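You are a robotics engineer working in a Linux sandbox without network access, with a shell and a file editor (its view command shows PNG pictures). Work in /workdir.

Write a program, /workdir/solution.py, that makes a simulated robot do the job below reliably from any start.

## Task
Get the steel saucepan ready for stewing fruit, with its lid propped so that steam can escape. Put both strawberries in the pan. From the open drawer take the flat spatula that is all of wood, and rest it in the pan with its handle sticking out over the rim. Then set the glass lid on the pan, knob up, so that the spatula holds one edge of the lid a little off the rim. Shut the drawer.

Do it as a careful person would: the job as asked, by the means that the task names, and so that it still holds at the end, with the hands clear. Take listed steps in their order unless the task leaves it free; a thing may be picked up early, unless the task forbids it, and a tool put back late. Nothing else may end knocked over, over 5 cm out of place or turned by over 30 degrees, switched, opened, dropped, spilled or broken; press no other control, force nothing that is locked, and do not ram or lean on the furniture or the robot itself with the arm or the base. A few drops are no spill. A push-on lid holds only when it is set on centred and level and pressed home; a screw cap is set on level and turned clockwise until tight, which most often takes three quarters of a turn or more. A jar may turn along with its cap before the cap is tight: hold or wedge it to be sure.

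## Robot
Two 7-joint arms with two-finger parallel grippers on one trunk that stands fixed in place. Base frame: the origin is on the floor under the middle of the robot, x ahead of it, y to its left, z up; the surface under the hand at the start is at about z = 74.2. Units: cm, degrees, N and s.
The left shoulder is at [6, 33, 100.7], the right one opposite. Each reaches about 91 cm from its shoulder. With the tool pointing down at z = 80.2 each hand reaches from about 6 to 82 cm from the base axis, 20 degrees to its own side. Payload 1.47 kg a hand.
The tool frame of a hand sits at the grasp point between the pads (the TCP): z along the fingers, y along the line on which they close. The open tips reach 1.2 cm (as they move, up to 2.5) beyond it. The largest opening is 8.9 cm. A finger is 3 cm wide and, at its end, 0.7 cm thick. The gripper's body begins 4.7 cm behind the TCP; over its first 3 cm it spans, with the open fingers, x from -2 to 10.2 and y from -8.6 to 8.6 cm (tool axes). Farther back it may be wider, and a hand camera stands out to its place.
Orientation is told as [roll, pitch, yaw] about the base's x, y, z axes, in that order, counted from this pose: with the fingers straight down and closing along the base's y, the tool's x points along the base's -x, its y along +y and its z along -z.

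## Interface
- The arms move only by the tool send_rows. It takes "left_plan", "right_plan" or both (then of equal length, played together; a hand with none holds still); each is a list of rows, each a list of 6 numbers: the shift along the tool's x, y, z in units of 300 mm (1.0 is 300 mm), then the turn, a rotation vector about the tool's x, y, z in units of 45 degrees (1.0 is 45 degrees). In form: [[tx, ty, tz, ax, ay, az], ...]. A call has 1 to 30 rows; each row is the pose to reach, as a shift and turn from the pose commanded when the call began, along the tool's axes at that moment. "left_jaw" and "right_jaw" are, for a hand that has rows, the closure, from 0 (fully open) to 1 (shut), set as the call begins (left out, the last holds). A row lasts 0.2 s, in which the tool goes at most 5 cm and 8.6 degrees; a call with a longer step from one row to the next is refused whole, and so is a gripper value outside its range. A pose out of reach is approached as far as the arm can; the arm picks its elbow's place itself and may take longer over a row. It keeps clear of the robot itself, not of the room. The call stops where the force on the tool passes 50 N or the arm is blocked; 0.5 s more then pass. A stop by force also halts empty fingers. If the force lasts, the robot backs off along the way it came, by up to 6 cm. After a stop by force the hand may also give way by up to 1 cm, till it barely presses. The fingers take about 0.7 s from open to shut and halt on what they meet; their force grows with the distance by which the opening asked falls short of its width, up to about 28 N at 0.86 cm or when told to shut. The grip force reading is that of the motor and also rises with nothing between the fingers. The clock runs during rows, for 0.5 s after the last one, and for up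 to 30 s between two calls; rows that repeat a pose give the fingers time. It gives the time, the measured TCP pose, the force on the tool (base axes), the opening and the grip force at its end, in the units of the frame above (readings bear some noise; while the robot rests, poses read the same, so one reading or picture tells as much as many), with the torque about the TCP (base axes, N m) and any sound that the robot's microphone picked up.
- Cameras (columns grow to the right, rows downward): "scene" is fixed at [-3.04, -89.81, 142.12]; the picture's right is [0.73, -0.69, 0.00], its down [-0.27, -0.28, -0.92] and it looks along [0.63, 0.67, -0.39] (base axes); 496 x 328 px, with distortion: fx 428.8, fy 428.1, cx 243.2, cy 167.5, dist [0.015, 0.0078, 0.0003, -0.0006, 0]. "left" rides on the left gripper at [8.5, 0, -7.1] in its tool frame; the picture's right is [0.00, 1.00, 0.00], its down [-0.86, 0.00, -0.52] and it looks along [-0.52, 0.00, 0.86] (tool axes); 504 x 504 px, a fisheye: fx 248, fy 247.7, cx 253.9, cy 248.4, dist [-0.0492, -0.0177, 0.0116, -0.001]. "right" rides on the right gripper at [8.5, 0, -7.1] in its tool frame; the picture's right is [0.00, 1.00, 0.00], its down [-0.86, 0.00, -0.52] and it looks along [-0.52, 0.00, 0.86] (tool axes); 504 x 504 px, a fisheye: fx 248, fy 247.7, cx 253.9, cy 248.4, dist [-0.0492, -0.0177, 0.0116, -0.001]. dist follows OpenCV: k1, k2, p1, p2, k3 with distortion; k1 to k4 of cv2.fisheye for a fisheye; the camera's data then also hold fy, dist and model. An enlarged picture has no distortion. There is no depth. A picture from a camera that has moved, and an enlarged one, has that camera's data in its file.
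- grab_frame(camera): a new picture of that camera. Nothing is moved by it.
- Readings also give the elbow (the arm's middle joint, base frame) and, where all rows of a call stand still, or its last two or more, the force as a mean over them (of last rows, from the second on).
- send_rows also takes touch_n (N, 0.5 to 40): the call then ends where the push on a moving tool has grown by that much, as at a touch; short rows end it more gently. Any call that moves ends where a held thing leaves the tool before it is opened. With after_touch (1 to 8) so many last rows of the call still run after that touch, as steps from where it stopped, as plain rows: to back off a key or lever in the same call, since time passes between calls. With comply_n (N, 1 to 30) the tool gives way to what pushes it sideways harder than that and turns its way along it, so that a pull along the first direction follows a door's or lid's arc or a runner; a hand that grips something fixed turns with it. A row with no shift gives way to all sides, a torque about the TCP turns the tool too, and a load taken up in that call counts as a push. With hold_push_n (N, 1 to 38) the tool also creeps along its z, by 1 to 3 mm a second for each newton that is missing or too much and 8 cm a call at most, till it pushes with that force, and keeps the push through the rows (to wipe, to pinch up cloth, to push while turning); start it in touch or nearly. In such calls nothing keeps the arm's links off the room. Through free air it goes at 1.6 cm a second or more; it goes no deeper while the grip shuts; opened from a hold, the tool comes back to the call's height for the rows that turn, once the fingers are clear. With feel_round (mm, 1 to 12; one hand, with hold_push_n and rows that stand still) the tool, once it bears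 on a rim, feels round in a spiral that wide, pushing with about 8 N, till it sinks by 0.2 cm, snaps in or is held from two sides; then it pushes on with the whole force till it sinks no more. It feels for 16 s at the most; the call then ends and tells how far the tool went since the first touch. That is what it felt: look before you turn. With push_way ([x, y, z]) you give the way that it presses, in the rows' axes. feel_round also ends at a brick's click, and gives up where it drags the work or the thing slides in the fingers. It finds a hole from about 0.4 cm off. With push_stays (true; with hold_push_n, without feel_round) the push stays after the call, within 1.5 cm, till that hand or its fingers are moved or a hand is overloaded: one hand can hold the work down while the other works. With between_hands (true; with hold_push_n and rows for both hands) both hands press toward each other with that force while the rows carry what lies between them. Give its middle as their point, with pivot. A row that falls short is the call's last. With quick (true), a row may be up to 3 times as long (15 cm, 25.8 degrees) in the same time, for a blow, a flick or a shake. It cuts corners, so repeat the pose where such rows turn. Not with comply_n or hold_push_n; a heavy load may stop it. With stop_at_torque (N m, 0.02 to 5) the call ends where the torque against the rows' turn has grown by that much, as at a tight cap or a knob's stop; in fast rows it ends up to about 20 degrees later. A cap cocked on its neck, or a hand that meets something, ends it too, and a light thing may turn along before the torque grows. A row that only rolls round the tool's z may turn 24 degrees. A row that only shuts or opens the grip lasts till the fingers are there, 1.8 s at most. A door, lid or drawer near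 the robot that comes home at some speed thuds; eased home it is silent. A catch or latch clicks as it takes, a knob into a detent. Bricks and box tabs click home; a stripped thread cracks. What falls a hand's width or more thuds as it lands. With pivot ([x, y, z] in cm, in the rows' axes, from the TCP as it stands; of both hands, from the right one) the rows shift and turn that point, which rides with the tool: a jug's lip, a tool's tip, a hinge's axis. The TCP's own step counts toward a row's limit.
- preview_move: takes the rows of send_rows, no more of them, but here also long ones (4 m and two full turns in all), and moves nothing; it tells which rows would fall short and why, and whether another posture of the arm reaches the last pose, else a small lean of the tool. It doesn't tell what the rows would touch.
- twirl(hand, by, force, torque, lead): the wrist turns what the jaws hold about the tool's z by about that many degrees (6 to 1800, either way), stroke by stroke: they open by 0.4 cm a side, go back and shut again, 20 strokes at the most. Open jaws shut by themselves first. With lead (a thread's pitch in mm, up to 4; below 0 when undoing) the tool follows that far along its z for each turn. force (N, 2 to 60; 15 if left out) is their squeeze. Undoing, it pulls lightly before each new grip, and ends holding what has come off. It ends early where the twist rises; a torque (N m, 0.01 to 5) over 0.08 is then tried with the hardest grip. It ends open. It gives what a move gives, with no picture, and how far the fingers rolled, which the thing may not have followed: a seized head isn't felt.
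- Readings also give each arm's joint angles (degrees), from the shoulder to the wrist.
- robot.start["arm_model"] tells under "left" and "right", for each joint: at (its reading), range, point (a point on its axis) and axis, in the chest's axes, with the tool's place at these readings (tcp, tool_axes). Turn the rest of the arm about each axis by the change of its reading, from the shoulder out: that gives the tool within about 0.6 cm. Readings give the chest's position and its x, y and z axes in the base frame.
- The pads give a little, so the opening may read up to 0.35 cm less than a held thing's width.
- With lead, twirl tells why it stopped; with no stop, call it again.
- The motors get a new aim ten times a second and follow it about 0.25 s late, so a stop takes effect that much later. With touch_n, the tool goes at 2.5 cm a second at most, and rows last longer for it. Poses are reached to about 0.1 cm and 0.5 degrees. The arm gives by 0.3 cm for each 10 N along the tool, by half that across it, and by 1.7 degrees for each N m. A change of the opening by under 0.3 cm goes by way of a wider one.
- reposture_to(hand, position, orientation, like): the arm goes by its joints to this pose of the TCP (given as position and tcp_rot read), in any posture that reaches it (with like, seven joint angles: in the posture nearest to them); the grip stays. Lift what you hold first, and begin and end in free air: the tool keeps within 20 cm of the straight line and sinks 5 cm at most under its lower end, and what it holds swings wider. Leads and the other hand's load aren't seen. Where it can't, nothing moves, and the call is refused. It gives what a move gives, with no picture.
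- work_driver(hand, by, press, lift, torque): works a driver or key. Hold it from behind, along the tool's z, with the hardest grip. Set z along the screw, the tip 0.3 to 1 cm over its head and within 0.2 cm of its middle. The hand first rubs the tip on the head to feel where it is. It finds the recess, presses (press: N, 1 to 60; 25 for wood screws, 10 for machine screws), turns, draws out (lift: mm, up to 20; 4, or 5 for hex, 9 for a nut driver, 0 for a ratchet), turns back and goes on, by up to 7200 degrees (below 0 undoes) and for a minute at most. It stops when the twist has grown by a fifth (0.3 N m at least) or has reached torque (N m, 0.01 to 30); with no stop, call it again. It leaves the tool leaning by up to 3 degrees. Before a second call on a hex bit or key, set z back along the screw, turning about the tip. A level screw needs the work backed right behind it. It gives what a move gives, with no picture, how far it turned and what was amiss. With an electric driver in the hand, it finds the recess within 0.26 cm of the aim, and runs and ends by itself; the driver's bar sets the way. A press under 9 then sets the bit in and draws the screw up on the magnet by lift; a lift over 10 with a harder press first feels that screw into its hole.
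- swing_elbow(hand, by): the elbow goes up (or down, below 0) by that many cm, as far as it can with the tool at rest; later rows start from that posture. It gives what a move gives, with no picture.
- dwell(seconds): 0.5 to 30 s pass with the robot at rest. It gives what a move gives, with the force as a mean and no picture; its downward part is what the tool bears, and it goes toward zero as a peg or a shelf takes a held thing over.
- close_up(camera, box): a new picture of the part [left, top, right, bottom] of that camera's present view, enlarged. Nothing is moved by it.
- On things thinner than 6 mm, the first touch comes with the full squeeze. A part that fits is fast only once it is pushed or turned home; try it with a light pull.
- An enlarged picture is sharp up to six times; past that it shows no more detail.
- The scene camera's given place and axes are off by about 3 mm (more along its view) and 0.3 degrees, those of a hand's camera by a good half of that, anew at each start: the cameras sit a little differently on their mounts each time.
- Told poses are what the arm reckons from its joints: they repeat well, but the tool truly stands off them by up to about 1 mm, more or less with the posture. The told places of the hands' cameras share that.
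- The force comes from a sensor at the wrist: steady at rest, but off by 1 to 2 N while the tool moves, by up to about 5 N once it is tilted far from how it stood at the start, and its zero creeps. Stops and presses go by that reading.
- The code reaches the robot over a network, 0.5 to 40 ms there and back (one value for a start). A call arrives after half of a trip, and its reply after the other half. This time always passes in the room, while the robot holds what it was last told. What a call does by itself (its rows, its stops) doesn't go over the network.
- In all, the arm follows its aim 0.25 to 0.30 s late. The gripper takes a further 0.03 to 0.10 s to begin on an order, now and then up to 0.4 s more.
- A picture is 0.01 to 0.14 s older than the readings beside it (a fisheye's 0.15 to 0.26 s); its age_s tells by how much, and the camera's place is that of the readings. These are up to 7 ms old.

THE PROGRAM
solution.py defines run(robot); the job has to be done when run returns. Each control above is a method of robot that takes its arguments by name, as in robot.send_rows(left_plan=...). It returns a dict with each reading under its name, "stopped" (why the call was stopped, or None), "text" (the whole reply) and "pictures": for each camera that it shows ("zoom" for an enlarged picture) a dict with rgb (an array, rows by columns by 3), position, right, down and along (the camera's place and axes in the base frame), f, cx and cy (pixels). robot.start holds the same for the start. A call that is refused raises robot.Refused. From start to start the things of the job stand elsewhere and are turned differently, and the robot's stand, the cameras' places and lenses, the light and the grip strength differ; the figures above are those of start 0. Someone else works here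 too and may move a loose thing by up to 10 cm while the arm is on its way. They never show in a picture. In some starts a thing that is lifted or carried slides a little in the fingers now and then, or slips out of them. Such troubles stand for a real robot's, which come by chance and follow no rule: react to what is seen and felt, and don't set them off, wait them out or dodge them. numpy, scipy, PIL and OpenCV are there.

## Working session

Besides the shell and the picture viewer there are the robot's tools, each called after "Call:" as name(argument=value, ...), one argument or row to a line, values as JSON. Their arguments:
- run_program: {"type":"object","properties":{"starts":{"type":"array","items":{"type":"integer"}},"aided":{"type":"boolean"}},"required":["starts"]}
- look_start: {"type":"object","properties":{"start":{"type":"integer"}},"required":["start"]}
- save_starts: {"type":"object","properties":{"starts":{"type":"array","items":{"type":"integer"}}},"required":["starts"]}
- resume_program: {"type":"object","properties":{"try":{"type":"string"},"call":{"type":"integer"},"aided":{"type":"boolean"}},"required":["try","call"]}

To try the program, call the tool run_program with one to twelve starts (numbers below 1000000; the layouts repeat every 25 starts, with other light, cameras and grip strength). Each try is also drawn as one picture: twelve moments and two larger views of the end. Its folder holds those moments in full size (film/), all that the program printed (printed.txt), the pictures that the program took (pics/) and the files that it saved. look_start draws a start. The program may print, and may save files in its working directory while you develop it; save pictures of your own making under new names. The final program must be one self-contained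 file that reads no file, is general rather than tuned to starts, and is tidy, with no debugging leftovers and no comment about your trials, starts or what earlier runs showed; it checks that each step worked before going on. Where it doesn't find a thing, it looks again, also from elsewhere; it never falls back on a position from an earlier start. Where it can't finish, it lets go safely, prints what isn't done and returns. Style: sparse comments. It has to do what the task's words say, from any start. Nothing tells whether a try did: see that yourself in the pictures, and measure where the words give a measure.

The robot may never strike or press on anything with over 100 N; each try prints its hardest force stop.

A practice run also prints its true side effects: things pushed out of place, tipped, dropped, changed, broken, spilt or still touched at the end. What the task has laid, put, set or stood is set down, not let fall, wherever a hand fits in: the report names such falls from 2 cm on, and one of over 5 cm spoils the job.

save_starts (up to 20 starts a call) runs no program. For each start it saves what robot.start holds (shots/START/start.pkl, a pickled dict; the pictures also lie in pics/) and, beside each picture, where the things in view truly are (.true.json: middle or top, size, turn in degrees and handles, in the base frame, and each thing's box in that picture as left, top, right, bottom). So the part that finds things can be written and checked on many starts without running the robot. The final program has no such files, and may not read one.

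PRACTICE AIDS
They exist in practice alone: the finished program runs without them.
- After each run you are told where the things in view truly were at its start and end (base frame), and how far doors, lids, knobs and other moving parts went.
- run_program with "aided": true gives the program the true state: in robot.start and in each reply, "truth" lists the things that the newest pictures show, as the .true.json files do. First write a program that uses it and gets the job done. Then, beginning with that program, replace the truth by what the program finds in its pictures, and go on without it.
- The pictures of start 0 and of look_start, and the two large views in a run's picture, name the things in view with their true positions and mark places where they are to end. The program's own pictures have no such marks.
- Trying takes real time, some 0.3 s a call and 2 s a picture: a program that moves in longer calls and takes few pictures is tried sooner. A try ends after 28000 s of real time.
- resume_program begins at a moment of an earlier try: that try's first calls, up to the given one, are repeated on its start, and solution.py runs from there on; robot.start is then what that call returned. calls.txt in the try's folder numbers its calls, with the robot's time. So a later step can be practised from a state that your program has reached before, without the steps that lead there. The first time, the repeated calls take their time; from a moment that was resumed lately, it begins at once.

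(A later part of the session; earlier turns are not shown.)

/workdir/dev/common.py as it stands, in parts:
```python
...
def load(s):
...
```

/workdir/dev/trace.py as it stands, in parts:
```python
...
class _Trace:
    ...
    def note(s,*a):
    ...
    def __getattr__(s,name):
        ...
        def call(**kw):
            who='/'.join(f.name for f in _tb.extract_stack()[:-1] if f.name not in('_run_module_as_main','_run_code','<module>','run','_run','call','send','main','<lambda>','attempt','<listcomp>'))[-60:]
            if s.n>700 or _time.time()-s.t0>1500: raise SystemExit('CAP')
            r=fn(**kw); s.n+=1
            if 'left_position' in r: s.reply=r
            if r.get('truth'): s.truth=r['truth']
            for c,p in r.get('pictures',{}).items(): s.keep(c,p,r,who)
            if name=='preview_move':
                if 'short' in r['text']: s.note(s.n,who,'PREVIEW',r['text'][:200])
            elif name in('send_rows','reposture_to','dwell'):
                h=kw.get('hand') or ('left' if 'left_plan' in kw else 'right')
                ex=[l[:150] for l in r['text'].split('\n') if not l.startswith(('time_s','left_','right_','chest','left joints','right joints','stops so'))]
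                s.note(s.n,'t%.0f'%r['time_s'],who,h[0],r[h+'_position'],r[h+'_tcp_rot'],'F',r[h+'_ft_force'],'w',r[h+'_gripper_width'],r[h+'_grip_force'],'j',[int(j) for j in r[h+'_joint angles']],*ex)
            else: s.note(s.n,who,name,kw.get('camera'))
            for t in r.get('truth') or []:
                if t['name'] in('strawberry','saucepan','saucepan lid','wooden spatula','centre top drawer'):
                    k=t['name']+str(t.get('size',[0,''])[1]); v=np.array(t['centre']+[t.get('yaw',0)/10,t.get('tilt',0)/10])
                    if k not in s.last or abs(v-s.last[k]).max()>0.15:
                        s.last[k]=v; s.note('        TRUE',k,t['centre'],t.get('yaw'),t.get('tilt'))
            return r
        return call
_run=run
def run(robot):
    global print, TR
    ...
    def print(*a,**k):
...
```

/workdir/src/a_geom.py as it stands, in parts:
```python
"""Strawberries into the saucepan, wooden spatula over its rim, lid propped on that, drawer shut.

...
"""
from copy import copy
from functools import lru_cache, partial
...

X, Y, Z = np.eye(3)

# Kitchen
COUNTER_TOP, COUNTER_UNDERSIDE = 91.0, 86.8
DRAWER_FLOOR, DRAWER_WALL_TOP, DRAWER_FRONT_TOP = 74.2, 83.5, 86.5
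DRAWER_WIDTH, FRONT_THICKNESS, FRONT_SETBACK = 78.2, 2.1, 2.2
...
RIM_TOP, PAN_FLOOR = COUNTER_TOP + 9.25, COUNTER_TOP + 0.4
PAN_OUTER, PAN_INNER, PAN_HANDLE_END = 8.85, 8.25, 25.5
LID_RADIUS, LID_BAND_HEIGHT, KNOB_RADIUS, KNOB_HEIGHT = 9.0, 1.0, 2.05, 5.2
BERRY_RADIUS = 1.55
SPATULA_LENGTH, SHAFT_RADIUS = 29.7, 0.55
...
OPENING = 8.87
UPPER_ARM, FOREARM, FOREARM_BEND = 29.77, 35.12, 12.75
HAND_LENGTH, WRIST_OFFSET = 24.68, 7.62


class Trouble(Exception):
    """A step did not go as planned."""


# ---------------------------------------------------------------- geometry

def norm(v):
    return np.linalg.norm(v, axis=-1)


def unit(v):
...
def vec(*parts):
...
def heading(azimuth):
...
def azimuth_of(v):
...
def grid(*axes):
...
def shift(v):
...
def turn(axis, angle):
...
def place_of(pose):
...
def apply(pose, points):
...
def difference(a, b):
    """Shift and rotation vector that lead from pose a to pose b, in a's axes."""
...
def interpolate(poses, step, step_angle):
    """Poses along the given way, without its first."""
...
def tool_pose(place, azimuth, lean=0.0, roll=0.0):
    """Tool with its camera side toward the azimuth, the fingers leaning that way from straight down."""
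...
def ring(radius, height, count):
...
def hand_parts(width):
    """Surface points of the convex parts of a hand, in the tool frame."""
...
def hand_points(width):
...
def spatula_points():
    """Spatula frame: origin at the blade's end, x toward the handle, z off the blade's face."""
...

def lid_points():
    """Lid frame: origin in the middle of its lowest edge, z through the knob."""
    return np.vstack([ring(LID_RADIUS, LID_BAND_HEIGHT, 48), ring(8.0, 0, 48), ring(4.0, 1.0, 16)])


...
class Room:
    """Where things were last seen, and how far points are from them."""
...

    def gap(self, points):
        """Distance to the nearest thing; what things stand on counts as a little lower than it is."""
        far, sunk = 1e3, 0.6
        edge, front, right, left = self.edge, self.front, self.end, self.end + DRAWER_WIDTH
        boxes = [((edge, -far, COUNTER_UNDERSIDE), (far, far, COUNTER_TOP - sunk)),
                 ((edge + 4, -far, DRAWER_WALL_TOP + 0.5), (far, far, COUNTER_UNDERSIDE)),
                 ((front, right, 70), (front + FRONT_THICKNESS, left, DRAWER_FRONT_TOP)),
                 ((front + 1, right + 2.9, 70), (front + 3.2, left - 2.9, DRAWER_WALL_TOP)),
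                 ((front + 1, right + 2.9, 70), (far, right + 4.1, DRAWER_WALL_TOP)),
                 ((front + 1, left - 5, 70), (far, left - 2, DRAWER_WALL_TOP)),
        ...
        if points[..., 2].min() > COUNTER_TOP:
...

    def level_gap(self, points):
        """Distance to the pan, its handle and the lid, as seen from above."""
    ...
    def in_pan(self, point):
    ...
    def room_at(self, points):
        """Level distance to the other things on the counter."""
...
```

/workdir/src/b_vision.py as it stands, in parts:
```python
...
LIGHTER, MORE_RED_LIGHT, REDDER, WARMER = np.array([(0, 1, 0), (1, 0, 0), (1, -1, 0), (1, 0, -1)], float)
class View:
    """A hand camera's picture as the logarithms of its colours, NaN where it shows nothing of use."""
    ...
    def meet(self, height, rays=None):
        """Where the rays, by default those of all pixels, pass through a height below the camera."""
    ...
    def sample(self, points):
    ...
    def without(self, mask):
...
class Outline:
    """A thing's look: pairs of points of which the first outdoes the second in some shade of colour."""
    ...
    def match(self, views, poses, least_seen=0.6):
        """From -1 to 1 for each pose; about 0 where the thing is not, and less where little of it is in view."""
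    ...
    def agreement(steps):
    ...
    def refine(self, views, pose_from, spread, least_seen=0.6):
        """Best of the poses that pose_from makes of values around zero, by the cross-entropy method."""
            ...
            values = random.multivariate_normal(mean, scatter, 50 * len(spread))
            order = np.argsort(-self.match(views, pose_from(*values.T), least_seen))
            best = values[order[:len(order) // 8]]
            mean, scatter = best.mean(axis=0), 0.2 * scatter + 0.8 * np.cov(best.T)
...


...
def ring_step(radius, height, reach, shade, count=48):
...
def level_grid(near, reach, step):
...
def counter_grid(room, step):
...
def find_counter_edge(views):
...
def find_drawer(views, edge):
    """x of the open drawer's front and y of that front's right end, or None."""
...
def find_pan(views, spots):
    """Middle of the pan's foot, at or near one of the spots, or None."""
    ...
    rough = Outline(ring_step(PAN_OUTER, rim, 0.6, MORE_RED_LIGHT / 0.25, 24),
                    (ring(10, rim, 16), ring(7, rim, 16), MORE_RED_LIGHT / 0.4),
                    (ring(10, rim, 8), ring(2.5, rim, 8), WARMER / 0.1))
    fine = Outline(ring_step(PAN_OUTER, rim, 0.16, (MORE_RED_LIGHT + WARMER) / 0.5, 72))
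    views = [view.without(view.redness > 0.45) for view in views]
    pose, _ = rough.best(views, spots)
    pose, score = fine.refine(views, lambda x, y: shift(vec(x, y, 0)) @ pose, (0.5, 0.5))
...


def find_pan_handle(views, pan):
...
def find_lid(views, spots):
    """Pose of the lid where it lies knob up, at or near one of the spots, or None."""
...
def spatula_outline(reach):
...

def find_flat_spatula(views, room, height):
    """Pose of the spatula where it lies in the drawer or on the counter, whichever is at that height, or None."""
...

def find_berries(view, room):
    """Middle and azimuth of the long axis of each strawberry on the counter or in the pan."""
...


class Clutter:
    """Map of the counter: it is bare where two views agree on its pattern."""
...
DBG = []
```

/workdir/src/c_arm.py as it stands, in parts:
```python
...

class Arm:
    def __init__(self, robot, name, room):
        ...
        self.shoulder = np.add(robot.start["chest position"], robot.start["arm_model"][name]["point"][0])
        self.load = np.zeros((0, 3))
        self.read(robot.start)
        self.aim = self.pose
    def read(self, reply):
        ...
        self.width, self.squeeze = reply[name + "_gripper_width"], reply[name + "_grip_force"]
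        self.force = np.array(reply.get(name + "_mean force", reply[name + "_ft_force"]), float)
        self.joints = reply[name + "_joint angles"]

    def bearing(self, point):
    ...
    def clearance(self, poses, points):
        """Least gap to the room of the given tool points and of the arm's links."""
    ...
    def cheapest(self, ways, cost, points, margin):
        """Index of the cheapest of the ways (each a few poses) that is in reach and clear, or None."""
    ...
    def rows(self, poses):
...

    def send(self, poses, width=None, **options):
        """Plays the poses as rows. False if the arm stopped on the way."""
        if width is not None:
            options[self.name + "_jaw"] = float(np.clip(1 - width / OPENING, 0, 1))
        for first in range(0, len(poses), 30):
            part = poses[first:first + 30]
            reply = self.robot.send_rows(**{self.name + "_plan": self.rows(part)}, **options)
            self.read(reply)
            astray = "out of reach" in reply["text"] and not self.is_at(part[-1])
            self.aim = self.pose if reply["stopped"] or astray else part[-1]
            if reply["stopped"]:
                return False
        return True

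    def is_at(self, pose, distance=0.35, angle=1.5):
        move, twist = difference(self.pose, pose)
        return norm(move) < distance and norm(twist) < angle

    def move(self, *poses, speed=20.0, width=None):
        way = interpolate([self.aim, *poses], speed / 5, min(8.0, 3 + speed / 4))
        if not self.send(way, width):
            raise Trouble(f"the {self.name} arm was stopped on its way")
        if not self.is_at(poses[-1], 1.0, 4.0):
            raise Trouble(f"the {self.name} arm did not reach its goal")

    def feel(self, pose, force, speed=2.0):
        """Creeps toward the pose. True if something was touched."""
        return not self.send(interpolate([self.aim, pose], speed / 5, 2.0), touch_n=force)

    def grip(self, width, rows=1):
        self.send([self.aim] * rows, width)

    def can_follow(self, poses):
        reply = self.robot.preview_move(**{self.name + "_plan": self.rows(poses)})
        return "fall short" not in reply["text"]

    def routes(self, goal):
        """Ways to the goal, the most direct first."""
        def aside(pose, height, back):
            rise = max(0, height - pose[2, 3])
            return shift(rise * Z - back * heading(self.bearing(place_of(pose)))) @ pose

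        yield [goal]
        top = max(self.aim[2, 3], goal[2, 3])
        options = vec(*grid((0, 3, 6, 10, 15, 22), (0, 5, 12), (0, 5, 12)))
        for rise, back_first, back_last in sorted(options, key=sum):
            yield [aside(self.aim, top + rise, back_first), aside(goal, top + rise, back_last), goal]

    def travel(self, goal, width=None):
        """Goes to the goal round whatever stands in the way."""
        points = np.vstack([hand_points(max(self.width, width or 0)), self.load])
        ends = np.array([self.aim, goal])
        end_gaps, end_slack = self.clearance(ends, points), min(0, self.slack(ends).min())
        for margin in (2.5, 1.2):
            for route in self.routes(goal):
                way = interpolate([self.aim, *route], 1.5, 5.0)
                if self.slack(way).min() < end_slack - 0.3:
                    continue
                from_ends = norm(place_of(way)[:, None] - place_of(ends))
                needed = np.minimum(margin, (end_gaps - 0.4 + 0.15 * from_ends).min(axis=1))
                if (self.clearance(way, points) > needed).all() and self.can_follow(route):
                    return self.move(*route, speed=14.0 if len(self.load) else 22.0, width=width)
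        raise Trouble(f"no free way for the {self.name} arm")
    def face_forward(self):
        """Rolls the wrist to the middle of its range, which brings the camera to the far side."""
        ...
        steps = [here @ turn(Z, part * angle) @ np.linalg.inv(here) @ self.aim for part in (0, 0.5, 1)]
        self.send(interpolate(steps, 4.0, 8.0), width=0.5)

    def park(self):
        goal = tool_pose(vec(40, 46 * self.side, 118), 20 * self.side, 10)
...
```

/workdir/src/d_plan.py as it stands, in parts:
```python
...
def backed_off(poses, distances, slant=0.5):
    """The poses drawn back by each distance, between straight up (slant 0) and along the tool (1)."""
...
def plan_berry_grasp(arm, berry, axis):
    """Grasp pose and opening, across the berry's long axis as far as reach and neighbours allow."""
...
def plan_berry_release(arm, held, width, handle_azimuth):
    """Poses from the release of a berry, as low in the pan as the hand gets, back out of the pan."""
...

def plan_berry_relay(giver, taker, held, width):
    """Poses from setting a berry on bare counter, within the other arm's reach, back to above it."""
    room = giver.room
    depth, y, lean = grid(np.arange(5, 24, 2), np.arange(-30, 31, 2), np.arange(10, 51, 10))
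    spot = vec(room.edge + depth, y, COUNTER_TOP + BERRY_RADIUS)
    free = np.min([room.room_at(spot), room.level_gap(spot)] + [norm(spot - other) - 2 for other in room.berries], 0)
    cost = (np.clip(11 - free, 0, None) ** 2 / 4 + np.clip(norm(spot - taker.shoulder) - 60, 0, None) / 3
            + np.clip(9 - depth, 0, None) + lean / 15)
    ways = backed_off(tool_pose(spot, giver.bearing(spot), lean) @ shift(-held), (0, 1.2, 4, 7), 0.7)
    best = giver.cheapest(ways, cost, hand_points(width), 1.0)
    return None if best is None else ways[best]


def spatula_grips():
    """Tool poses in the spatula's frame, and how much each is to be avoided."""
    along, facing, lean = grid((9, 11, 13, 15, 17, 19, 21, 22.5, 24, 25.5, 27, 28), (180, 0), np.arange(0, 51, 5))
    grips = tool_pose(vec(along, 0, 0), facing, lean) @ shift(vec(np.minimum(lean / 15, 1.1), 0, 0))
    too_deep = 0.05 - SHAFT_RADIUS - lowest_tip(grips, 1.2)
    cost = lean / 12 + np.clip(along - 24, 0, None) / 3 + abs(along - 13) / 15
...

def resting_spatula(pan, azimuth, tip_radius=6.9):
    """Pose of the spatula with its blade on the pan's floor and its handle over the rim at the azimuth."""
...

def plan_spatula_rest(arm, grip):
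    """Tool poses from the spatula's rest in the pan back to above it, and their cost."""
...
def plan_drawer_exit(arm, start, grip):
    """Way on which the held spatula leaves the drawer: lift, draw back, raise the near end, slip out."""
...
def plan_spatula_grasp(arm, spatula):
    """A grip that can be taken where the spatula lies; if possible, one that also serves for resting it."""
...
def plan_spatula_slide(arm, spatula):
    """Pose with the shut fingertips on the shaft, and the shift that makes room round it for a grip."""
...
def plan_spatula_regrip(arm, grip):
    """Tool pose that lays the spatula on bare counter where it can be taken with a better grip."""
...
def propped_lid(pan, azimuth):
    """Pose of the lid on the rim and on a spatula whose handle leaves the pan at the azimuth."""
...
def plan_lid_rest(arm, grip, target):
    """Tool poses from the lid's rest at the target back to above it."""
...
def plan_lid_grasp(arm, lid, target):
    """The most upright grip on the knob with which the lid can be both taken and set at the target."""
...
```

```bash
cd /workdir && python - <<'E'
import re
def sub(path,a,b,n=1):
    s=open(path).read(); assert a in s,(path,a); open(path,'w').write(s.replace(a,b,n))
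def between(path,a,b,new):
    s=open(path).read(); i=s.index(a); j=s.index(b,i) if b else len(s); open(path,'w').write(s[:i]+new+s[j:])
V='src/b_vision.py'; A='src/c_arm.py'; G='src/a_geom.py'; P='src/d_plan.py'
sub(V,"""            order = np.argsort(-self.match(views, pose_from(*values.T), least_seen))
""","""            order = np.argsort(0.005 * norm(values / spread) - self.match(views, pose_from(*values.T), least_seen))
""")
sub(V,"""(ring(10, rim, 16), ring(7, rim, 16), MORE_RED_LIGHT / 0.4),
                    (ring(10, rim, 8), ring(2.5, rim, 8), WARMER / 0.1))""","""(ring(1.5, rim, 12), ring(7.6, rim, 12), LIGHTER / 0.2),
                    (ring(10, rim, 12), ring(7, rim, 12), WARMER / 0.1))""")
between(V,"def find_flat_spatula(","def find_berries(",'''def without_red(views):
    return [view.without(view.redness > 0.45) for view in views]


def on_surface(view, room, height):
    """The view cut down to the counter's top or the drawer's inside, whichever is at that height."""
    top, sill, wall = (view.meet(z) for z in (COUNTER_TOP, COUNTER_UNDERSIDE, DRAWER_WALL_TOP))
    if height == COUNTER_TOP:
        return view.without(top[..., 0] < room.edge + 0.5)
    return view.without((np.maximum(top, sill)[..., 0] > room.edge) | (wall[..., 0] > room.edge + 4)
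                        | (sill[..., 0] < room.front + FRONT_THICKNESS)
                        | (abs(wall[..., 1] - room.end - DRAWER_WIDTH / 2) > DRAWER_WIDTH / 2 - 4))


def thin_warm_lines(views, room, level):
    """Poses, with x along the line, of whatever looks like a wooden shaft."""
    cell = 0.3
    x, y = np.arange(room.front, room.edge + 45, cell), np.arange(-85, 85, cell)
    layers = np.float32([view.sample(vec(x[:, None], y, level)) @ WARMER for view in views])
    seen = np.maximum(np.isfinite(layers).sum(axis=0), 1)
    lines = [(0, 0, 0, 0)]
    for azimuth in np.arange(0, 180, 3.0):
        across = np.rint(heading(azimuth + 90)[:2] * 1.15 / cell).astype(int)
        ridge = layers - np.maximum(np.roll(layers, across, (1, 2)), np.roll(layers, -across, (1, 2)))
        stroke = np.zeros((41, 41))
        stroke[tuple(np.int32(20.5 + np.arange(-20, 21)[:, None] * heading(azimuth)[:2]).T)] = 1
        strength = cv2.filter2D(np.nansum(Outline.agreement(ridge / 0.12), axis=0) / seen, -1, stroke / stroke.sum())
        peaks = np.argwhere((strength == cv2.dilate(strength, np.ones((15, 15)))) & (strength > 0.15))
        lines += [(strength[i, j], x[i], y[j], azimuth) for i, j in peaks]
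    _, x, y, azimuth = np.transpose(sorted(lines)[-40:])
    return shift(vec(x, y, level)) @ turn(Z, azimuth)


def find_flat_spatula(views, room, height, expected=None):
    """Pose of the spatula where it lies in the drawer or on the counter, or None."""
    views = [on_surface(view, room, height) for view in without_red(views)]
    rough, fine, least_seen = spatula_outline(0.5), spatula_outline(0.25), 0.5 if expected is None else 0.25

    def settled(pose):
        for outline, spread in ((rough, (0.8, 0.3, 1.5)), (fine, (0.3, 0.1, 0.5))):
            shaft = pose @ shift(20 * X)
            pose, _ = outline.refine(views, lambda along, beside, angle: shaft @ shift(vec(along, beside, 0))
                                     @ turn(Z, angle) @ shift(-20 * X), spread, least_seen)
        return rough.best(views, pose[None], least_seen)

    flip, along = grid((0, 180), np.arange(9, 28, 0.75))
    guesses = thin_warm_lines(views, room, height + SHAFT_RADIUS)[:, None] @ turn(Z, flip) @ shift(vec(-along, 0, 0))
    pose, score = settled(rough.best(views, guesses.reshape(-1, 4, 4), 0.5)[0])
    DBG.append(score)
    if expected is not None:
        unmoved, unmoved_score = settled(expected)
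        DBG.append(unmoved_score)
        if unmoved_score > score - 0.07:
            pose, score = unmoved, unmoved_score
    return pose if score > 0.38 else None


def find_resting_spatula(views, pan):
    """Pose of the spatula with its blade in the pan and its shaft on the rim, or None."""
    views, outline = without_red(views), spatula_outline(0.45)
    guesses = vec(*grid(np.arange(0, 360, 3), (4, 6, 7.5), np.arange(-15, 16, 5), (0, 2.5)))
    guess = guesses[outline.match(views, resting_spatula(pan, *guesses.T)).argmax()]
    pose, score = outline.refine(views, lambda *change: resting_spatula(pan, *(guess[:, None] + change)), (2, 0.8, 3, 1))
    DBG.append(score)
    return pose if score > 0.3 else None


def held_lid_outline():
    """The lid against any background: the knob is dark, and the band is greyer than what lies outside it."""
    return Outline(ring_step(KNOB_RADIUS, KNOB_HEIGHT, 0.3, MORE_RED_LIGHT / 0.5, 32),
                   ring_step(LID_RADIUS, LID_BAND_HEIGHT, 0.25, (WARMER + 0.5 * MORE_RED_LIGHT) / 0.3, 64))


def find_raised_lid(views, expected):
    """Pose of the lid, in whatever tilt, near where it is expected, or None."""
    pose, score = held_lid_outline().refine(
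        views, lambda x, y, z, a, b: expected @ shift(vec(x, y, z)) @ turn(X, a) @ turn(Y, b), (0.6, 0.6, 0.4, 3, 3))
    DBG.append(score)
    return pose if score > 0.2 else None


def find_grip(views, outline, tool, grip):
    """The tool's pose in the frame of a held thing that may have slid or turned between the pads."""
    pads = shift(1.5 * Z)
    before = outline.match(views, (tool @ np.linalg.inv(grip))[None])[0]
    pose, score = outline.refine(views, lambda x, z, angle: tool @ pads @ shift(vec(x, 0, z)) @ turn(Y, angle)
                                 @ np.linalg.inv(grip @ pads), (1.0, 0.4, 6))
    DBG.extend([before, score])
    return np.linalg.inv(pose) @ tool if score > max(0.25, before + 0.08) else grip


''')
sub(V,"    views = [view.without(view.redness > 0.45) for view in views]\n    pose, _ = rough","    views = without_red(views)\n    pose, _ = rough")
sub(V,"class Clutter:",'''def find_all_berries(views, room):
    """The strawberries that most views agree on, each as the nearest view has it."""
    sightings = [(norm(middle - view.place), middle) for view in views for middle, _ in find_berries(view, room)]
    groups = []
    for _, middle in sorted(sightings, key=lambda sighting: sighting[0]):
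        nearest = min(groups, key=lambda group: norm(group[0] - middle), default=None)
        if nearest and norm(nearest[0] - middle) < 2.2:
            nearest.append(middle)
        else:
            groups.append([middle])
    return [group[0] for group in sorted(groups, key=len, reverse=True)[:BERRY_COUNT]]


class Clutter:''')
sub(G,"BERRY_RADIUS = 1.55","BERRY_COUNT, BERRY_RADIUS = 2, 1.55")
sub(G,"HAND_LENGTH, WRIST_OFFSET = 24.68, 7.62","HAND_LENGTH, WRIST_OFFSET = 24.68, 7.62\nCAMERA_PLACE, CLEAREST_SIGHT = np.array([8.5, 0, -7.1]), np.array([-0.225, 0, 0.974])")
sub(G,"from copy import copy","from contextlib import contextmanager\nfrom copy import copy")
sub(G,'''    def gap(self, points):''','''    @contextmanager
    def assuming(self, **things):
        before = {name: getattr(self, name) for name in things}
        vars(self).update(things)
        try:
            yield
        finally:
            vars(self).update(before)

    def gap(self, points):''')
sub(G,'''class Trouble(Exception):
    """A step did not go as planned."""
''','''class Trouble(Exception):
    """A step did not go as planned."""


def needed(value, complaint):
    if value is None:
        raise Trouble(complaint)
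    return value
''')
between(P,"def resting_spatula(","def plan_spatula_rest(","")
sub(G,"def lid_points():",'''def resting_spatula(pan, azimuth, tip_radius=6.9, skew=0.0, tip_height=0.0):
    """Pose of the spatula with its blade in the pan and its shaft on the rim at the azimuth."""
    run, rise = tip_radius + PAN_INNER + 0.1, RIM_TOP - PAN_FLOOR - 0.2 - np.abs(tip_height)
    slope = np.degrees(np.arctan2(rise, run) + SHAFT_RADIUS / np.hypot(rise, run))
    on_rim = vec(pan[0], pan[1], RIM_TOP) + (PAN_INNER + 0.1) * heading(azimuth)
    return shift(on_rim) @ turn(Z, azimuth + skew) @ shift(vec(-run, 0, -rise)) @ turn(Y, -slope)


def lid_points():''')
between(P,"def plan_berry_relay(","def spatula_grips(",'''def plan_berry_relay(giver, taker, held, width):
    """Poses from setting a berry on bare counter, within the other arm's reach, back to above it."""
    room = giver.room
    depth, y, lean = grid(np.arange(5, 24, 2), np.arange(-30, 31, 2), np.arange(0, 56, 5))
    spot = vec(room.edge + depth, y, COUNTER_TOP + BERRY_RADIUS)
    free = np.min([room.room_at(spot), room.level_gap(spot)] + [norm(spot - other) - 2 for other in room.berries], 0)
    cost = (np.clip(11 - free, 0, None) ** 2 / 4 + np.clip(norm(spot - taker.shoulder) - 60, 0, None) / 3
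            + np.clip(9 - depth, 0, None) + abs(lean - np.degrees(np.arccos(-giver.aim[2, 2]))) / 15)
    ways = backed_off(tool_pose(spot, giver.bearing(spot), lean) @ shift(-held), (0, 1.2, 4, 7), 0.7)
    for _ in range(12):
        best = giver.cheapest(ways, cost, hand_points(width), 0.65)
        if best is None or plan_berry_grasp(taker, spot[best], taker.bearing(spot[best])):
            return None if best is None else ways[best]
        cost += 50 * (norm(spot - spot[best]) < 3)
    return None


''')
# ---- arm
sub(A,"        self.load = np.zeros((0, 3))\n","        self.load = None\n")
sub(A,"class Arm:",'''class Load:
    """What a hand carries: its points in the tool frame, its width and the way back to where it lay."""

    def __init__(self, points, width, way_back):
        self.points, self.width, self.way_back = points, width, way_back


class Arm:''')
sub(A,"""        self.force = np.array(reply.get(name + "_mean force", reply[name + "_ft_force"]), float)\n""","")
between(A,"    def send(","    def is_at(",'''    def send(self, poses, width=None, **options):
        """Plays up to 30 poses as rows. Gives the reason if the arm stopped on the way."""
        if width is not None:
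            options[self.name + "_jaw"] = float(np.clip(1 - width / OPENING, 0, 1))
        reply = self.robot.send_rows(**{self.name + "_plan": self.rows(poses)}, **options)
        self.read(reply)
        astray = "out of reach" in reply["text"] and not self.is_at(poses[-1])
        self.aim = self.pose if reply["stopped"] or astray else poses[-1]
        return reply["stopped"] and reply["text"]

    def follow(self, way, width=None, **options):
        """True at the end of the way, False if the hand met something before."""
        for _ in range(len(way) // 30 + 4):
            stop = self.send(way[:30], width, **options)
            if self.load and not self.holds_load():
                self.load = None
                raise Trouble(f"the {self.name} hand lost what it held")
            if stop and "left the tool" not in stop:
                return False
            done = 1 + np.argmin(norm(apply(way - self.aim, 20 * np.eye(3))).sum(axis=1)) if stop else 30
            if not self.is_at(way[:done][-1], 1.0, 4.0) and not stop:
                raise Trouble(f"the {self.name} arm did not reach its goal")
            if done >= len(way) and not stop:
                return True
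            way = interpolate([self.aim, *way[min(done, len(way) - 1):]], 4.9, 8.4)
        return False

''')
between(A,"    def move(","    def can_follow(",'''    def move(self, *poses, speed=20.0, width=None):
        if not self.follow(interpolate([self.aim, *poses], speed / 5, min(8.0, 3 + speed / 4)), width):
            raise Trouble(f"the {self.name} arm was stopped on its way")

    def feel(self, *poses, force, speed=2.4):
        """Creeps through the poses. True if something was touched."""
        return not self.follow(interpolate([self.aim, *poses], speed / 5, 2.0), touch_n=force)

    def back_off(self, distance, slant):
        self.move(backed_off(self.aim, [distance], slant)[0], speed=8)

    def grip(self, width, rows=1):
        self.send([self.aim] * rows, width)

    def mean_squeeze(self):
        readings = [self.squeeze]
        for _ in range(2):
            self.read(self.robot.dwell(seconds=0.5))
            readings.append(self.squeeze)
        return np.mean(readings)

    def pinch(self, widest, narrowest):
        """Grips soft fruit, which a blow would dent: small steps up to the first touch, then one steady squeeze."""
        asked = widest
        while asked > narrowest:
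            self.grip(asked)
            squeeze = self.mean_squeeze() if self.squeeze > 0.15 else 0
            if squeeze > 2.2:
                return True
            asked = min(self.width - (0.34 if squeeze > 0.3 else 0.12), asked - 0.03)
        return False

    def holds_load(self):
        return self.width > 0.6 * self.load.width and (self.squeeze > 2 or self.mean_squeeze() > 0.4)

    def let_go(self, width):
        self.load = None
        self.grip(width, 3)

''')
sub(A,"np.vstack([hand_points(max(self.width, width or 0)), self.load])","np.vstack([hand_points(max(self.width, width or 0))] + ([self.load.points] if self.load else []))")
sub(A,"""                needed = np.minimum(""","""                least = np.minimum(""")
sub(A,"> needed).all()","> least).all()")
sub(A,"14.0 if len(self.load) else","14.0 if self.load else")
sub(A,"        self.send(interpolate(steps, 4.0, 8.0), width=0.5)","        self.move(*steps[1:], width=0.5)")
between(A,"    def park(",None,'''    def parking_pose(self):
        return tool_pose(vec(40, 46 * self.side, COUNTER_TOP + 27), 20 * self.side, 10)

    def park(self):
        if not self.is_at(self.parking_pose(), 2.0, 5.0):
            self.travel(self.parking_pose())

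    def view_in(self, reply):
        return View(reply["pictures"][self.name], [apply(self.pose, part) for part in hand_parts(self.width)[:7]])

    def look(self):
        return self.view_in(self.robot.grab_frame(camera=self.name))

    def look_at(self, point, azimuth, distance, height):
        """Looks at the point from about that far toward the azimuth and that much higher."""
        turned, farther, swing, lean, roll = grid((0, -15, 15), (0, 4, 8, -4, 14, -10, 22), np.arange(-60, 61, 15),
                                                  np.arange(0, 61, 7.5), (0, -15, 15, -30, 30))
        camera = point + (distance + farther)[:, None] * heading(azimuth + turned) + height * Z
        poses = tool_pose(camera, self.bearing(camera) + swing, lean, roll) @ shift(-CAMERA_PLACE)
        aside = norm(poses[:, :3, :3] @ CLEAREST_SIGHT - unit(point - camera))
        cost = 12 * aside + abs(turned) / 10 + abs(farther) / 3 + (swing / 45) ** 2 + (roll / 25) ** 2
        self.travel(poses[needed(self.cheapest(poses[:, None], cost, self.points(), 3), "no place to look from")])
        return self.look()

    def look_down_on(self, point, swing=0.0):
        return self.look_at(vec(point[0], point[1], COUNTER_TOP + 4), self.bearing(point) + 180 + swing, 9, 29)


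''')
sub(A,"np.vstack([hand_points(max(self.width, width or 0))] + ([self.load.points] if self.load else []))","self.points(width)")
sub(A,"    def routes(",'''    def points(self, width=None):
        hand = hand_points(max(self.width, width or 0))
        return np.vstack([hand, self.load.points]) if self.load else hand

    def routes(''')
E
cat > src/e_job.py <<'E'
# ---------------------------------------------------------------- the job

class Job:
    """Each step looks at how things stand, makes one attempt, and raises Trouble unless it sees that it is done."""

    def __init__(self, robot):
        self.robot, self.room = robot, Room()
        self.arms = self.left, self.right = Arm(robot, "left", self.room), Arm(robot, "right", self.room)
        self.sweeps = 0
        self.spatula_seen = None

    def other(self, arm):
        return self.left if arm is self.right else self.right

    def complete(self, step):
        for _ in range(ATTEMPTS):
            try:
                step()
                return True
            except (Trouble, self.robot.Refused) as trouble:
                print(f"{step.__name__}: {trouble}")
                self.recover()
        return False

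    def recover(self):
        """Puts back what the hands hold and lifts them clear."""
        for arm in self.arms:
            with suppress(Trouble, self.robot.Refused):
                self.lift_clear(arm)
                if arm.load:
                    first, *rest = arm.load.way_back
                    arm.travel(first)
                    arm.feel(*rest, shift(-0.3 * Z) @ rest[-1], force=2)
                    arm.let_go(arm.width + 1.3)
                    self.lift_clear(arm)

    def lift_clear(self, arm):
        if arm.squeeze > 1 and not arm.load:
            arm.let_go(arm.width + 1.0)
        if self.room.front is not None and arm.clearance(arm.aim[None], arm.points())[0] < 3:
            ways = np.array([backed_off(arm.aim, (1, 3, 6), slant) for slant in (0, 0.5, 1)])
            arm.move(ways[arm.clearance(ways, arm.points()).sum(axis=1).argmax(), -1], speed=6)

    # ------------------------------------------------------------ looking round

    def sweep(self):
        """Views of the whole counter and drawer from high above them, each time from other places."""
        ahead, aside = ((0, 0), (6, -7), (-5, 7))[self.sweeps % 3]
        self.sweeps += 1
        views = []
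        if self.room.front is not None:
            for arm in self.arms:
                arm.park()
        for arm in self.arms:
            for x, y, lean in ((43, 14, 32), (56, 42, 30)):
                arm.move(tool_pose(vec(x + ahead, (y + aside) * arm.side, COUNTER_TOP + 30), 0, lean), width=0.5)
                views.append(arm.look())
            arm.move(arm.parking_pose())
        return views

    def survey(self):
        room = self.room
        first_views = []
        if self.sweeps == 0:
            first_views = [arm.look() for arm in self.arms]
            for arm in sorted(self.arms, key=lambda arm: -arm.side * arm.aim[1, 3]):
                arm.move(shift(vec(40, 36 * arm.side, COUNTER_TOP + 31) - place_of(arm.aim)) @ arm.aim)
            for arm in self.arms:
                arm.face_forward()
        views = self.sweep()
        room.edge = needed(find_counter_edge(first_views + views), "the counter is not in sight")
        room.front, room.end = needed(find_drawer(first_views + views, room.edge), "the drawer is not in sight")
        room.clutter = Clutter(views, room)
        room.lid = needed(find_lid(views, counter_grid(room, 0.7)), "the lid is not in sight")
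        pan = needed(find_pan(views, counter_grid(room, 0.7)), "the pan is not in sight")
        room.pan, room.pan_handle = pan, needed(find_pan_handle(views, pan), "the pan's handle is not in sight")
        room.berries = find_all_berries(views, room)
        self.spatula_seen = find_flat_spatula(first_views + views, room, DRAWER_FLOOR)

    def check_pan(self, arm, view):
        """Finds the pan again, in this view or from farther off. True if it is where it was."""
        room = self.room
        before = room.pan
        pan = find_pan([view], level_grid(before, 1.4, 0.7))
        if pan is not None and norm(pan - before) < 1.3:
            room.pan = pan
            return norm(pan - before) < 0.3
        for swing in (0, 50, -50):
            view = arm.look_down_on(before, swing)
            pan = find_pan([view], level_grid(before, 14, 0.7))
            handle = None if pan is None else find_pan_handle([view], pan)
            if handle is not None:
                room.pan, room.pan_handle = pan, handle
                return False
        raise Trouble("the pan is not in sight")

    # ------------------------------------------------------------ strawberries

    def put_berries_in(self):
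        room = self.room
        for _ in range(3 * BERRY_COUNT):
            if len(room.berries) < BERRY_COUNT:
                arm = min(self.arms, key=lambda arm: norm(room.pan - arm.shoulder))
                views = self.sweep() + [arm.look_down_on(room.pan)]
                self.check_pan(arm, views[-1])
                room.berries = find_all_berries(views, room)
                if len(room.berries) < BERRY_COUNT:
                    raise Trouble("a strawberry is not in sight")
            loose = [berry for berry in room.berries if not room.in_pan(berry)]
            if not loose:
                return
            self.move_berry(min(loose, key=lambda berry: norm(berry - self.left.shoulder)))
        raise Trouble("the strawberries do not stay in the pan")

    def move_berry(self, berry):
        """Puts it in the pan, or within reach of the other arm if that one gets deeper into the pan."""
        room = self.room
        others = [other for other in room.berries if other is not berry]
        spatula_side = self.right.bearing(room.pan) + 180
        with room.assuming(berries=others):
            takers = [arm for arm in self.arms if plan_berry_grasp(arm, berry, arm.bearing(berry))]
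            releases = {arm: plan_berry_release(arm, 1.3 * Z, 3.9, spatula_side) for arm in self.arms}
        falls = {arm: max(release[1], 1.5) + 0.45 * (arm not in takers) + norm(berry - arm.shoulder) / 1000
                 for arm, release in releases.items() if release}
        if not takers or not falls:
            room.berries = []
            raise Trouble("a strawberry or the pan is out of reach")
        putter = min(falls, key=falls.get)
        arm = putter if putter in takers else self.other(putter)
        self.other(arm).park()
        held = self.take_berry(arm, berry, others)
        width = arm.width + 0.8
        if arm is putter:
            for _ in range(4):
                way, _ = needed(plan_berry_release(arm, held, width, spatula_side), "the pan is out of reach")
                arm.travel(way[-1])
                if self.check_pan(arm, arm.look()):
                    break
            else:
                raise Trouble("the pan's place is not certain")
        else:
            way = needed(plan_berry_relay(arm, putter, held, width), "no place to hand the strawberry over")
            arm.travel(way[-1])
        if arm.feel(way[1], force=3) and not arm.is_at(way[1], 1.0):
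            raise Trouble("something is in the strawberry's way")
        arm.feel(way[0], force=1.5, speed=1.2)
        arm.let_go(width)
        arm.move(way[-1], speed=8)
        view = arm.look_down_on(room.pan if arm is putter else place_of(way[0]))
        seen = [middle for middle, _ in find_berries(view, room)]
        room.berries = ([middle for middle in seen if norm((middle - place_of(way[0]))[:2]) < 14]
                        + [other for other in others if norm((other - place_of(way[0]))[:2]) > 14])
        if len(room.berries) != BERRY_COUNT:
            room.berries = []

    def take_berry(self, arm, berry, others):
        """Gives the berry's place in the tool frame."""
        room = self.room
        room.berries = others

        def sighting(view):
            loose = [(middle, axis) for middle, axis in find_berries(view, room) if norm(middle - berry) < 13
                     and not room.in_pan(middle) and all(norm(middle - other) > 1.5 for other in others)]
            return min(loose, key=lambda found: norm(found[0] - berry), default=None)

        found = None
        for _ in range(6):
            with room.assuming(berries=others + [berry]):
                berry, axis = found or needed(sighting(arm.look_down_on(berry)), "the strawberry is gone")
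            pose, width = needed(plan_berry_grasp(arm, berry, axis), "no grip on the strawberry")
            with room.assuming(berries=others + [berry]):
                arm.travel(backed_off(pose, [7], 0.8)[0], width)
            found = sighting(arm.look())
            if found is None or norm(found[0] - berry) > 1.0:
                continue
            berry, pose = found[0], shift(found[0] - berry) @ pose
            arm.feel(*backed_off(pose, (5, 0), 0.8), force=2.5)
            found = sighting(arm.look())
            if found and norm(found[0] - berry) < 0.8 and arm.is_at(pose, 0.5) and arm.pinch(4.3, 2.2):
                held = apply(np.linalg.inv(arm.aim), berry[None])[0]
                arm.load = Load(held + 1.7 * np.array([X, -X, Z]), arm.width, backed_off(arm.aim, (4, 0), 0.8))
                arm.back_off(4, 0.8)
                return held
            arm.grip(width)
            arm.move(backed_off(pose, [7], 0.8)[0], speed=8)
            found = None
        raise Trouble("the strawberry could not be gripped")

    # ------------------------------------------------------------ spatula

    def watch_pan(self):
        """The left hand's view of the pan, from the side of the right hand's work."""
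        pan = self.room.pan
        return self.left.look_at(pan + 9 * Z, self.right.bearing(pan) + 90, 33, 25)

    def look_for_spatula(self, height, near=None):
        """Looks closely where it is thought to lie, or else everywhere."""
        room, arm = self.room, self.right
        if near is None:
            views = self.sweep()
            near = find_flat_spatula(views, room, height)
            if near is None:
                return None
        middle = place_of(near @ shift(SPATULA_LENGTH / 2 * X))
        if height == DRAWER_FLOOR:
            arm.travel(tool_pose(vec(room.edge - 14, middle[1], COUNTER_TOP + 11), 0, 8), 2.6)
            return find_flat_spatula([arm.look()], room, height)
        return find_flat_spatula([arm.look_down_on(middle)], room, height)

    def locate_spatula(self):
        seen, self.spatula_seen = self.spatula_seen, None
        searches = [(DRAWER_FLOOR, None), (COUNTER_TOP, None)]
        if seen is not None:
            searches.insert(0, (surface_under(seen), seen))
        for height, near in searches:
            spatula = self.look_for_spatula(height, near)
            if spatula is not None:
                return spatula
        raise Trouble("the spatula is not in sight")

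    def spatula_rests(self):
        room = self.room
        views = [self.right.look_down_on(room.pan, 40), self.watch_pan()]
        self.check_pan(self.right, views[0])
        room.spatula = find_resting_spatula(views, room.pan)
        return room.spatula is not None

    def rest_spatula(self):
        room, arm = self.room, self.right
        self.left.park()
        if self.spatula_seen is None and self.spatula_rests():
            return
        for _ in range(4):
            spatula, grip = self.take_spatula()
            way, cost = plan_spatula_rest(arm, grip)
            if way is not None and (cost < 10 or surface_under(spatula) == COUNTER_TOP):
                break
            self.lay_spatula_down(grip)
        else:
            raise Trouble("no grip on the spatula reaches the pan")
        self.watch_pan()
        for _ in range(4):
            arm.travel(way[-1])
            view = arm.look()
            now = find_grip(without_red([view, self.left.look()]), spatula_outline(0.45), arm.pose, grip)
            arm.load.points = apply(np.linalg.inv(now), spatula_points())
            if self.check_pan(arm, view) and now is grip:
                break
            grip, way = now, needed(plan_spatula_rest(arm, now)[0], "the spatula no longer reaches the pan")
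        else:
            raise Trouble("the spatula does not keep still in the hand")
        arm.move(way[2], speed=7)
        arm.feel(way[1], shift(-1.2 * Z) @ way[0], force=1.5, speed=1.5)
        arm.let_go(3.0)
        room.spatula = arm.aim @ np.linalg.inv(grip)
        arm.back_off(5, 1)
        if not self.spatula_rests():
            raise Trouble("the spatula does not rest in the pan")

    def take_spatula(self):
        """Gives the pose in which it lay and the tool's pose in its frame."""
        room, arm = self.room, self.right
        room.spatula = spatula = None
        for _ in range(7):
            if spatula is None:
                spatula = self.locate_spatula()
            self.spatula_seen, height = spatula, surface_under(spatula)
            grip = plan_spatula_grasp(arm, spatula)
            if grip is None:
                self.slide_spatula(spatula)
                spatula = None
                continue
            with room.assuming(spatula=spatula):
                arm.travel(backed_off(spatula @ grip, [7], 0.6)[0], 2.6)
            planned, spatula = spatula, find_flat_spatula([arm.look()], room, height, spatula)
            if spatula is None or norm(place_of((spatula - planned) @ grip)) > 1.0:
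                spatula = None
                continue
            deepest, near, high, hover = backed_off(spatula @ grip, (-0.4, 1.2, 5, 7), 0.6)
            if not arm.feel(high, near, force=2.5) and arm.feel(deepest, force=2.5, speed=1.2):
                arm.move(shift(0.08 * Z) @ arm.aim)
            now = find_flat_spatula([arm.look()], room, height, spatula)
            if now is not None and norm(place_of((now - spatula) @ grip)) < 1.0 and arm.is_at(spatula @ grip, 0.6):
                arm.grip(0, 2)
                if 0.8 < arm.width < 2.2:
                    return spatula, self.lift_spatula(spatula)
                arm.grip(2.6)
            arm.move(hover, speed=8)
            spatula = None
        raise Trouble("the spatula could not be gripped")

    def lift_spatula(self, spatula):
        arm = self.right
        grip = np.linalg.inv(spatula) @ arm.aim
        if surface_under(spatula) == DRAWER_FLOOR:
            way = needed(plan_drawer_exit(arm, arm.aim, grip), "no way out of the drawer")
        else:
            way = list(backed_off(arm.aim, [4], 0.3))
        arm.load = Load(apply(np.linalg.inv(grip), spatula_points()), arm.width, way[::-1] + [arm.aim])
        arm.move(*way, speed=9)
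        self.spatula_seen = None
        return grip

    def slide_spatula(self, spatula):
        """Draws it, under the shut fingertips, away from the drawer's wall and out from under the counter."""
        arm = self.right
        if surface_under(spatula) != DRAWER_FLOOR:
            raise Trouble("no grip on the spatula")
        pose, by = needed(plan_spatula_slide(arm, spatula), "the spatula is out of reach")
        above = shift(12 * Z) @ pose
        arm.travel(above, 0.5)
        arm.feel(shift(1.2 * Z) @ pose, force=2.5)
        if arm.feel(shift(-0.7 * Z) @ pose, force=2.5, speed=1.5) and arm.is_at(pose, 0.5):
            arm.send([arm.aim] * 4 + list(interpolate([arm.aim, shift(by) @ arm.aim], 0.4, 2)), hold_push_n=5)
            arm.aim = arm.pose
        arm.move(shift((above[2, 3] - arm.aim[2, 3]) * Z) @ arm.aim, speed=10)

    def lay_spatula_down(self, grip):
        arm = self.right
        pose = needed(plan_spatula_regrip(arm, grip), "no room to change the grip on the spatula")
        arm.travel(shift(4 * Z) @ pose)
        arm.feel(shift(-0.6 * Z) @ pose, force=2, speed=1.8)
        arm.let_go(2.8)
        self.spatula_seen = pose @ np.linalg.inv(grip)
        arm.back_off(6, 0.5)

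    # ------------------------------------------------------------ lid

    def lid_target(self):
        room = self.room
        shaft = apply(room.spatula, vec(np.arange(10, SPATULA_LENGTH, 0.2), 0, 0)) - room.pan
        return propped_lid(room.pan, azimuth_of(shaft[abs(norm(shaft[:, :2]) - PAN_INNER).argmin()]))

    def lid_is_propped(self):
        room, target = self.room, self.lid_target()
        room.lid = target
        room.lid = find_raised_lid([self.right.look_down_on(room.pan, 40), self.watch_pan()], target)
        if room.lid is None:
            return False
        move, twist = difference(target, room.lid)
        return norm(move) < 1.5 and norm(twist) < 7

    def prop_lid(self):
        room, arm = self.room, self.right
        if room.lid is None:
            if self.lid_is_propped():
                return
            if room.lid is None:
                room.lid = needed(find_lid(self.sweep(), counter_grid(room, 0.7)), "the lid is not in sight")
                self.rest_spatula()
        grip = self.take_lid()
        for _ in range(4):
            way = needed(plan_lid_rest(arm, grip, self.lid_target()), "the lid does not reach the pan")
            arm.travel(way[-1])
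            now = find_grip([arm.look(), self.left.look()], held_lid_outline(), arm.pose, grip)
            if now is grip:
                break
            grip, arm.load.points = now, apply(np.linalg.inv(now), lid_points())
        arm.feel(way[1], shift(-1.5 * Z) @ way[0], force=2.5, speed=1.5)
        arm.let_go(6.0)
        arm.back_off(6, 0.8)
        if not self.lid_is_propped():
            raise Trouble("the lid does not lie as it should")

    def take_lid(self):
        """Gives the tool's pose in the lid's frame."""
        room, arm = self.room, self.right

        def sighting(view, reach):
            if room.lid[2, 3] > COUNTER_TOP:
                return find_raised_lid([view, self.left.look()], room.lid)
            return find_lid([view], level_grid(place_of(room.lid), reach, 0.7))

        for _ in range(5):
            lid = room.lid
            with room.assuming(lid=None):
                grip = needed(plan_lid_grasp(arm, lid, self.lid_target()), "no grip on the lid")
            arm.travel(backed_off(lid @ grip, [7], 0.7)[0], 6.5)
            seen = sighting(arm.look(), 1.4)
            if seen is not None and norm(place_of(seen - lid)) < 1.2:
                room.lid = lid = seen
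                arm.feel(*backed_off(lid @ grip, (5, 0), 0.7), force=3)
                seen = sighting(arm.look(), 0.7)
                if seen is not None and norm(place_of(seen - lid)) < 0.6 and arm.is_at(lid @ grip, 0.5):
                    arm.grip(0, 2)
                    if abs(arm.width - 2 * KNOB_RADIUS) < 0.5:
                        grip, room.lid = np.linalg.inv(seen) @ arm.aim, None
                        arm.load = Load(apply(np.linalg.inv(grip), lid_points()), arm.width,
                                        backed_off(arm.aim, (3, 0), 0))
                        arm.back_off(3, 0)
                        return grip
                    arm.grip(6.5)
                arm.move(backed_off(lid @ grip, [7], 0.7)[0], speed=8)
            room.lid = sighting(arm.look_down_on(place_of(lid)), 14)
            needed(room.lid, "the lid is gone")
        raise Trouble("the lid could not be gripped")

    # ------------------------------------------------------------ drawer

    def shut_drawer(self):
        room, arm = self.room, self.right
        y = np.clip(arm.shoulder[1] + 30, room.end + 10, room.end + DRAWER_WIDTH - 10)
        shut = room.edge + FRONT_SETBACK

        def fingertips_at(x):
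            tips = vec(x, y, DRAWER_FRONT_TOP - 3.5)
            nearness = np.interp(x, (shut - 32, shut - 10), (0, 1))
            return tool_pose(tips, 0.5 * (1 - nearness) * arm.bearing(tips), 12 + 43 * nearness) @ shift(-2.5 * Z)

        self.left.park()
        start = fingertips_at(room.front - 4.5)
        arm.travel(backed_off(start, [7], 0.3)[0], 0.5)
        if arm.feel(start, force=5):
            raise Trouble("the hand met something in front of the drawer")
        if not arm.feel(*map(fingertips_at, np.linspace(room.front - 4, shut - 3, 8)), force=15):
            arm.feel(fingertips_at(shut + 1), force=5, speed=1.2)
        room.front = apply(arm.pose, hand_parts(0.5)[0])[:, 0].max()
        arm.back_off(8, 1)
        if room.front < shut - 1.0:
            raise Trouble("the drawer stopped short")


def run(robot):
    job = Job(robot)
    steps = [(job.survey, "finding the things"), (job.put_berries_in, "both strawberries in the pan"),
             (job.rest_spatula, "spatula resting in the pan"), (job.prop_lid, "lid propped on the spatula"),
             (job.shut_drawer, "drawer shut")]
    while steps and job.complete(steps[0][0]):
        steps.pop(0)
    if job.room.front is not None:
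        for arm in job.arms:
            with suppress(Trouble, robot.Refused):
                arm.park()
    print("Not done: " + "; ".join(name for _, name in steps) if steps else "Done.")
E
python - <<'E'
G='/workdir/src/a_geom.py'; s=open(G).read()
s=s.replace("import contextmanager","import contextmanager, suppress").replace("X, Y, Z = np.eye(3)\n","X, Y, Z = np.eye(3)\nATTEMPTS = 5\n")
s=s.replace("def resting_spatula(","""def surface_under(pose):
    return DRAWER_FLOOR if pose[2, 3] < DRAWER_WALL_TOP else COUNTER_TOP


def resting_spatula(""")
open(G,'w').write(s)
T='/workdir/dev/trace.py'; s=open(T).read()
s=s.replace("'attempt','<listcomp>'","'attempt','<listcomp>','follow','complete'")
s=s.replace("_run=run\n",'''def _show(v):
    if isinstance(v,np.ndarray) and v.shape==(4,4): return '%s az%.0f el%.0f tilt%.0f'%(np.round(v[:3,3],1).tolist(),azimuth_of(v[:3,0]),np.degrees(np.arcsin(v[2,0])),np.degrees(np.arccos(min(1,abs(v[2,2])))))
    if isinstance(v,(list,tuple)): return '('+' '.join(_show(x) for x in v)+')'
    return 'None' if v is None else str(np.round(v,1).tolist())
def _wrap(name):
    fn=globals()[name]
    def call(*a,**k):
        DBG.clear(); r=fn(*a,**k)
        v=r@shift(SPATULA_LENGTH/2*X) if 'spatula' in name and r is not None else r
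        TR.note('    SEE',name[5:],_show(v),'|',*['%.2f'%d for d in DBG[:6]]); return r
    globals()[name]=call
for _n in [n for n in globals() if n.startswith('find_')]: _wrap(_n)
_run=run
''')
open(T,'w').write(s)
E
cat > dev/build.sh <<'E'
#!/bin/bash
cd /workdir; cat src/a_geom.py src/b_vision.py src/c_arm.py src/d_plan.py src/e_job.py dev/trace.py > solution.py; python -c "import solution"
E
chmod +x dev/build.sh; dev/build.sh; timeout 500 python dev/t1.py | grep -o "pan.*lid"
```

```text
pan 0.33,0.03 (0.45 0.31) 1 (0.54) lid
pan 0.26,0.40 (0.48 0.29) 0 (0.52) lid
pan 7.94,-32.45 (0.40 0.14) -0 (0.56) lid
pan 0.28,0.05 (0.48 0.33) 1 (0.56) lid
pan 8.90,-42.82 (0.41 0.13) 1 (0.55) lid
pan 10.97,-36.99 (0.56 0.19) 0 (0.54) lid
pan 0.34,0.09 (0.49 0.30) 1 (0.55) lid
pan 13.53,-29.50 (0.49 0.17) 0 (0.56) lid
```

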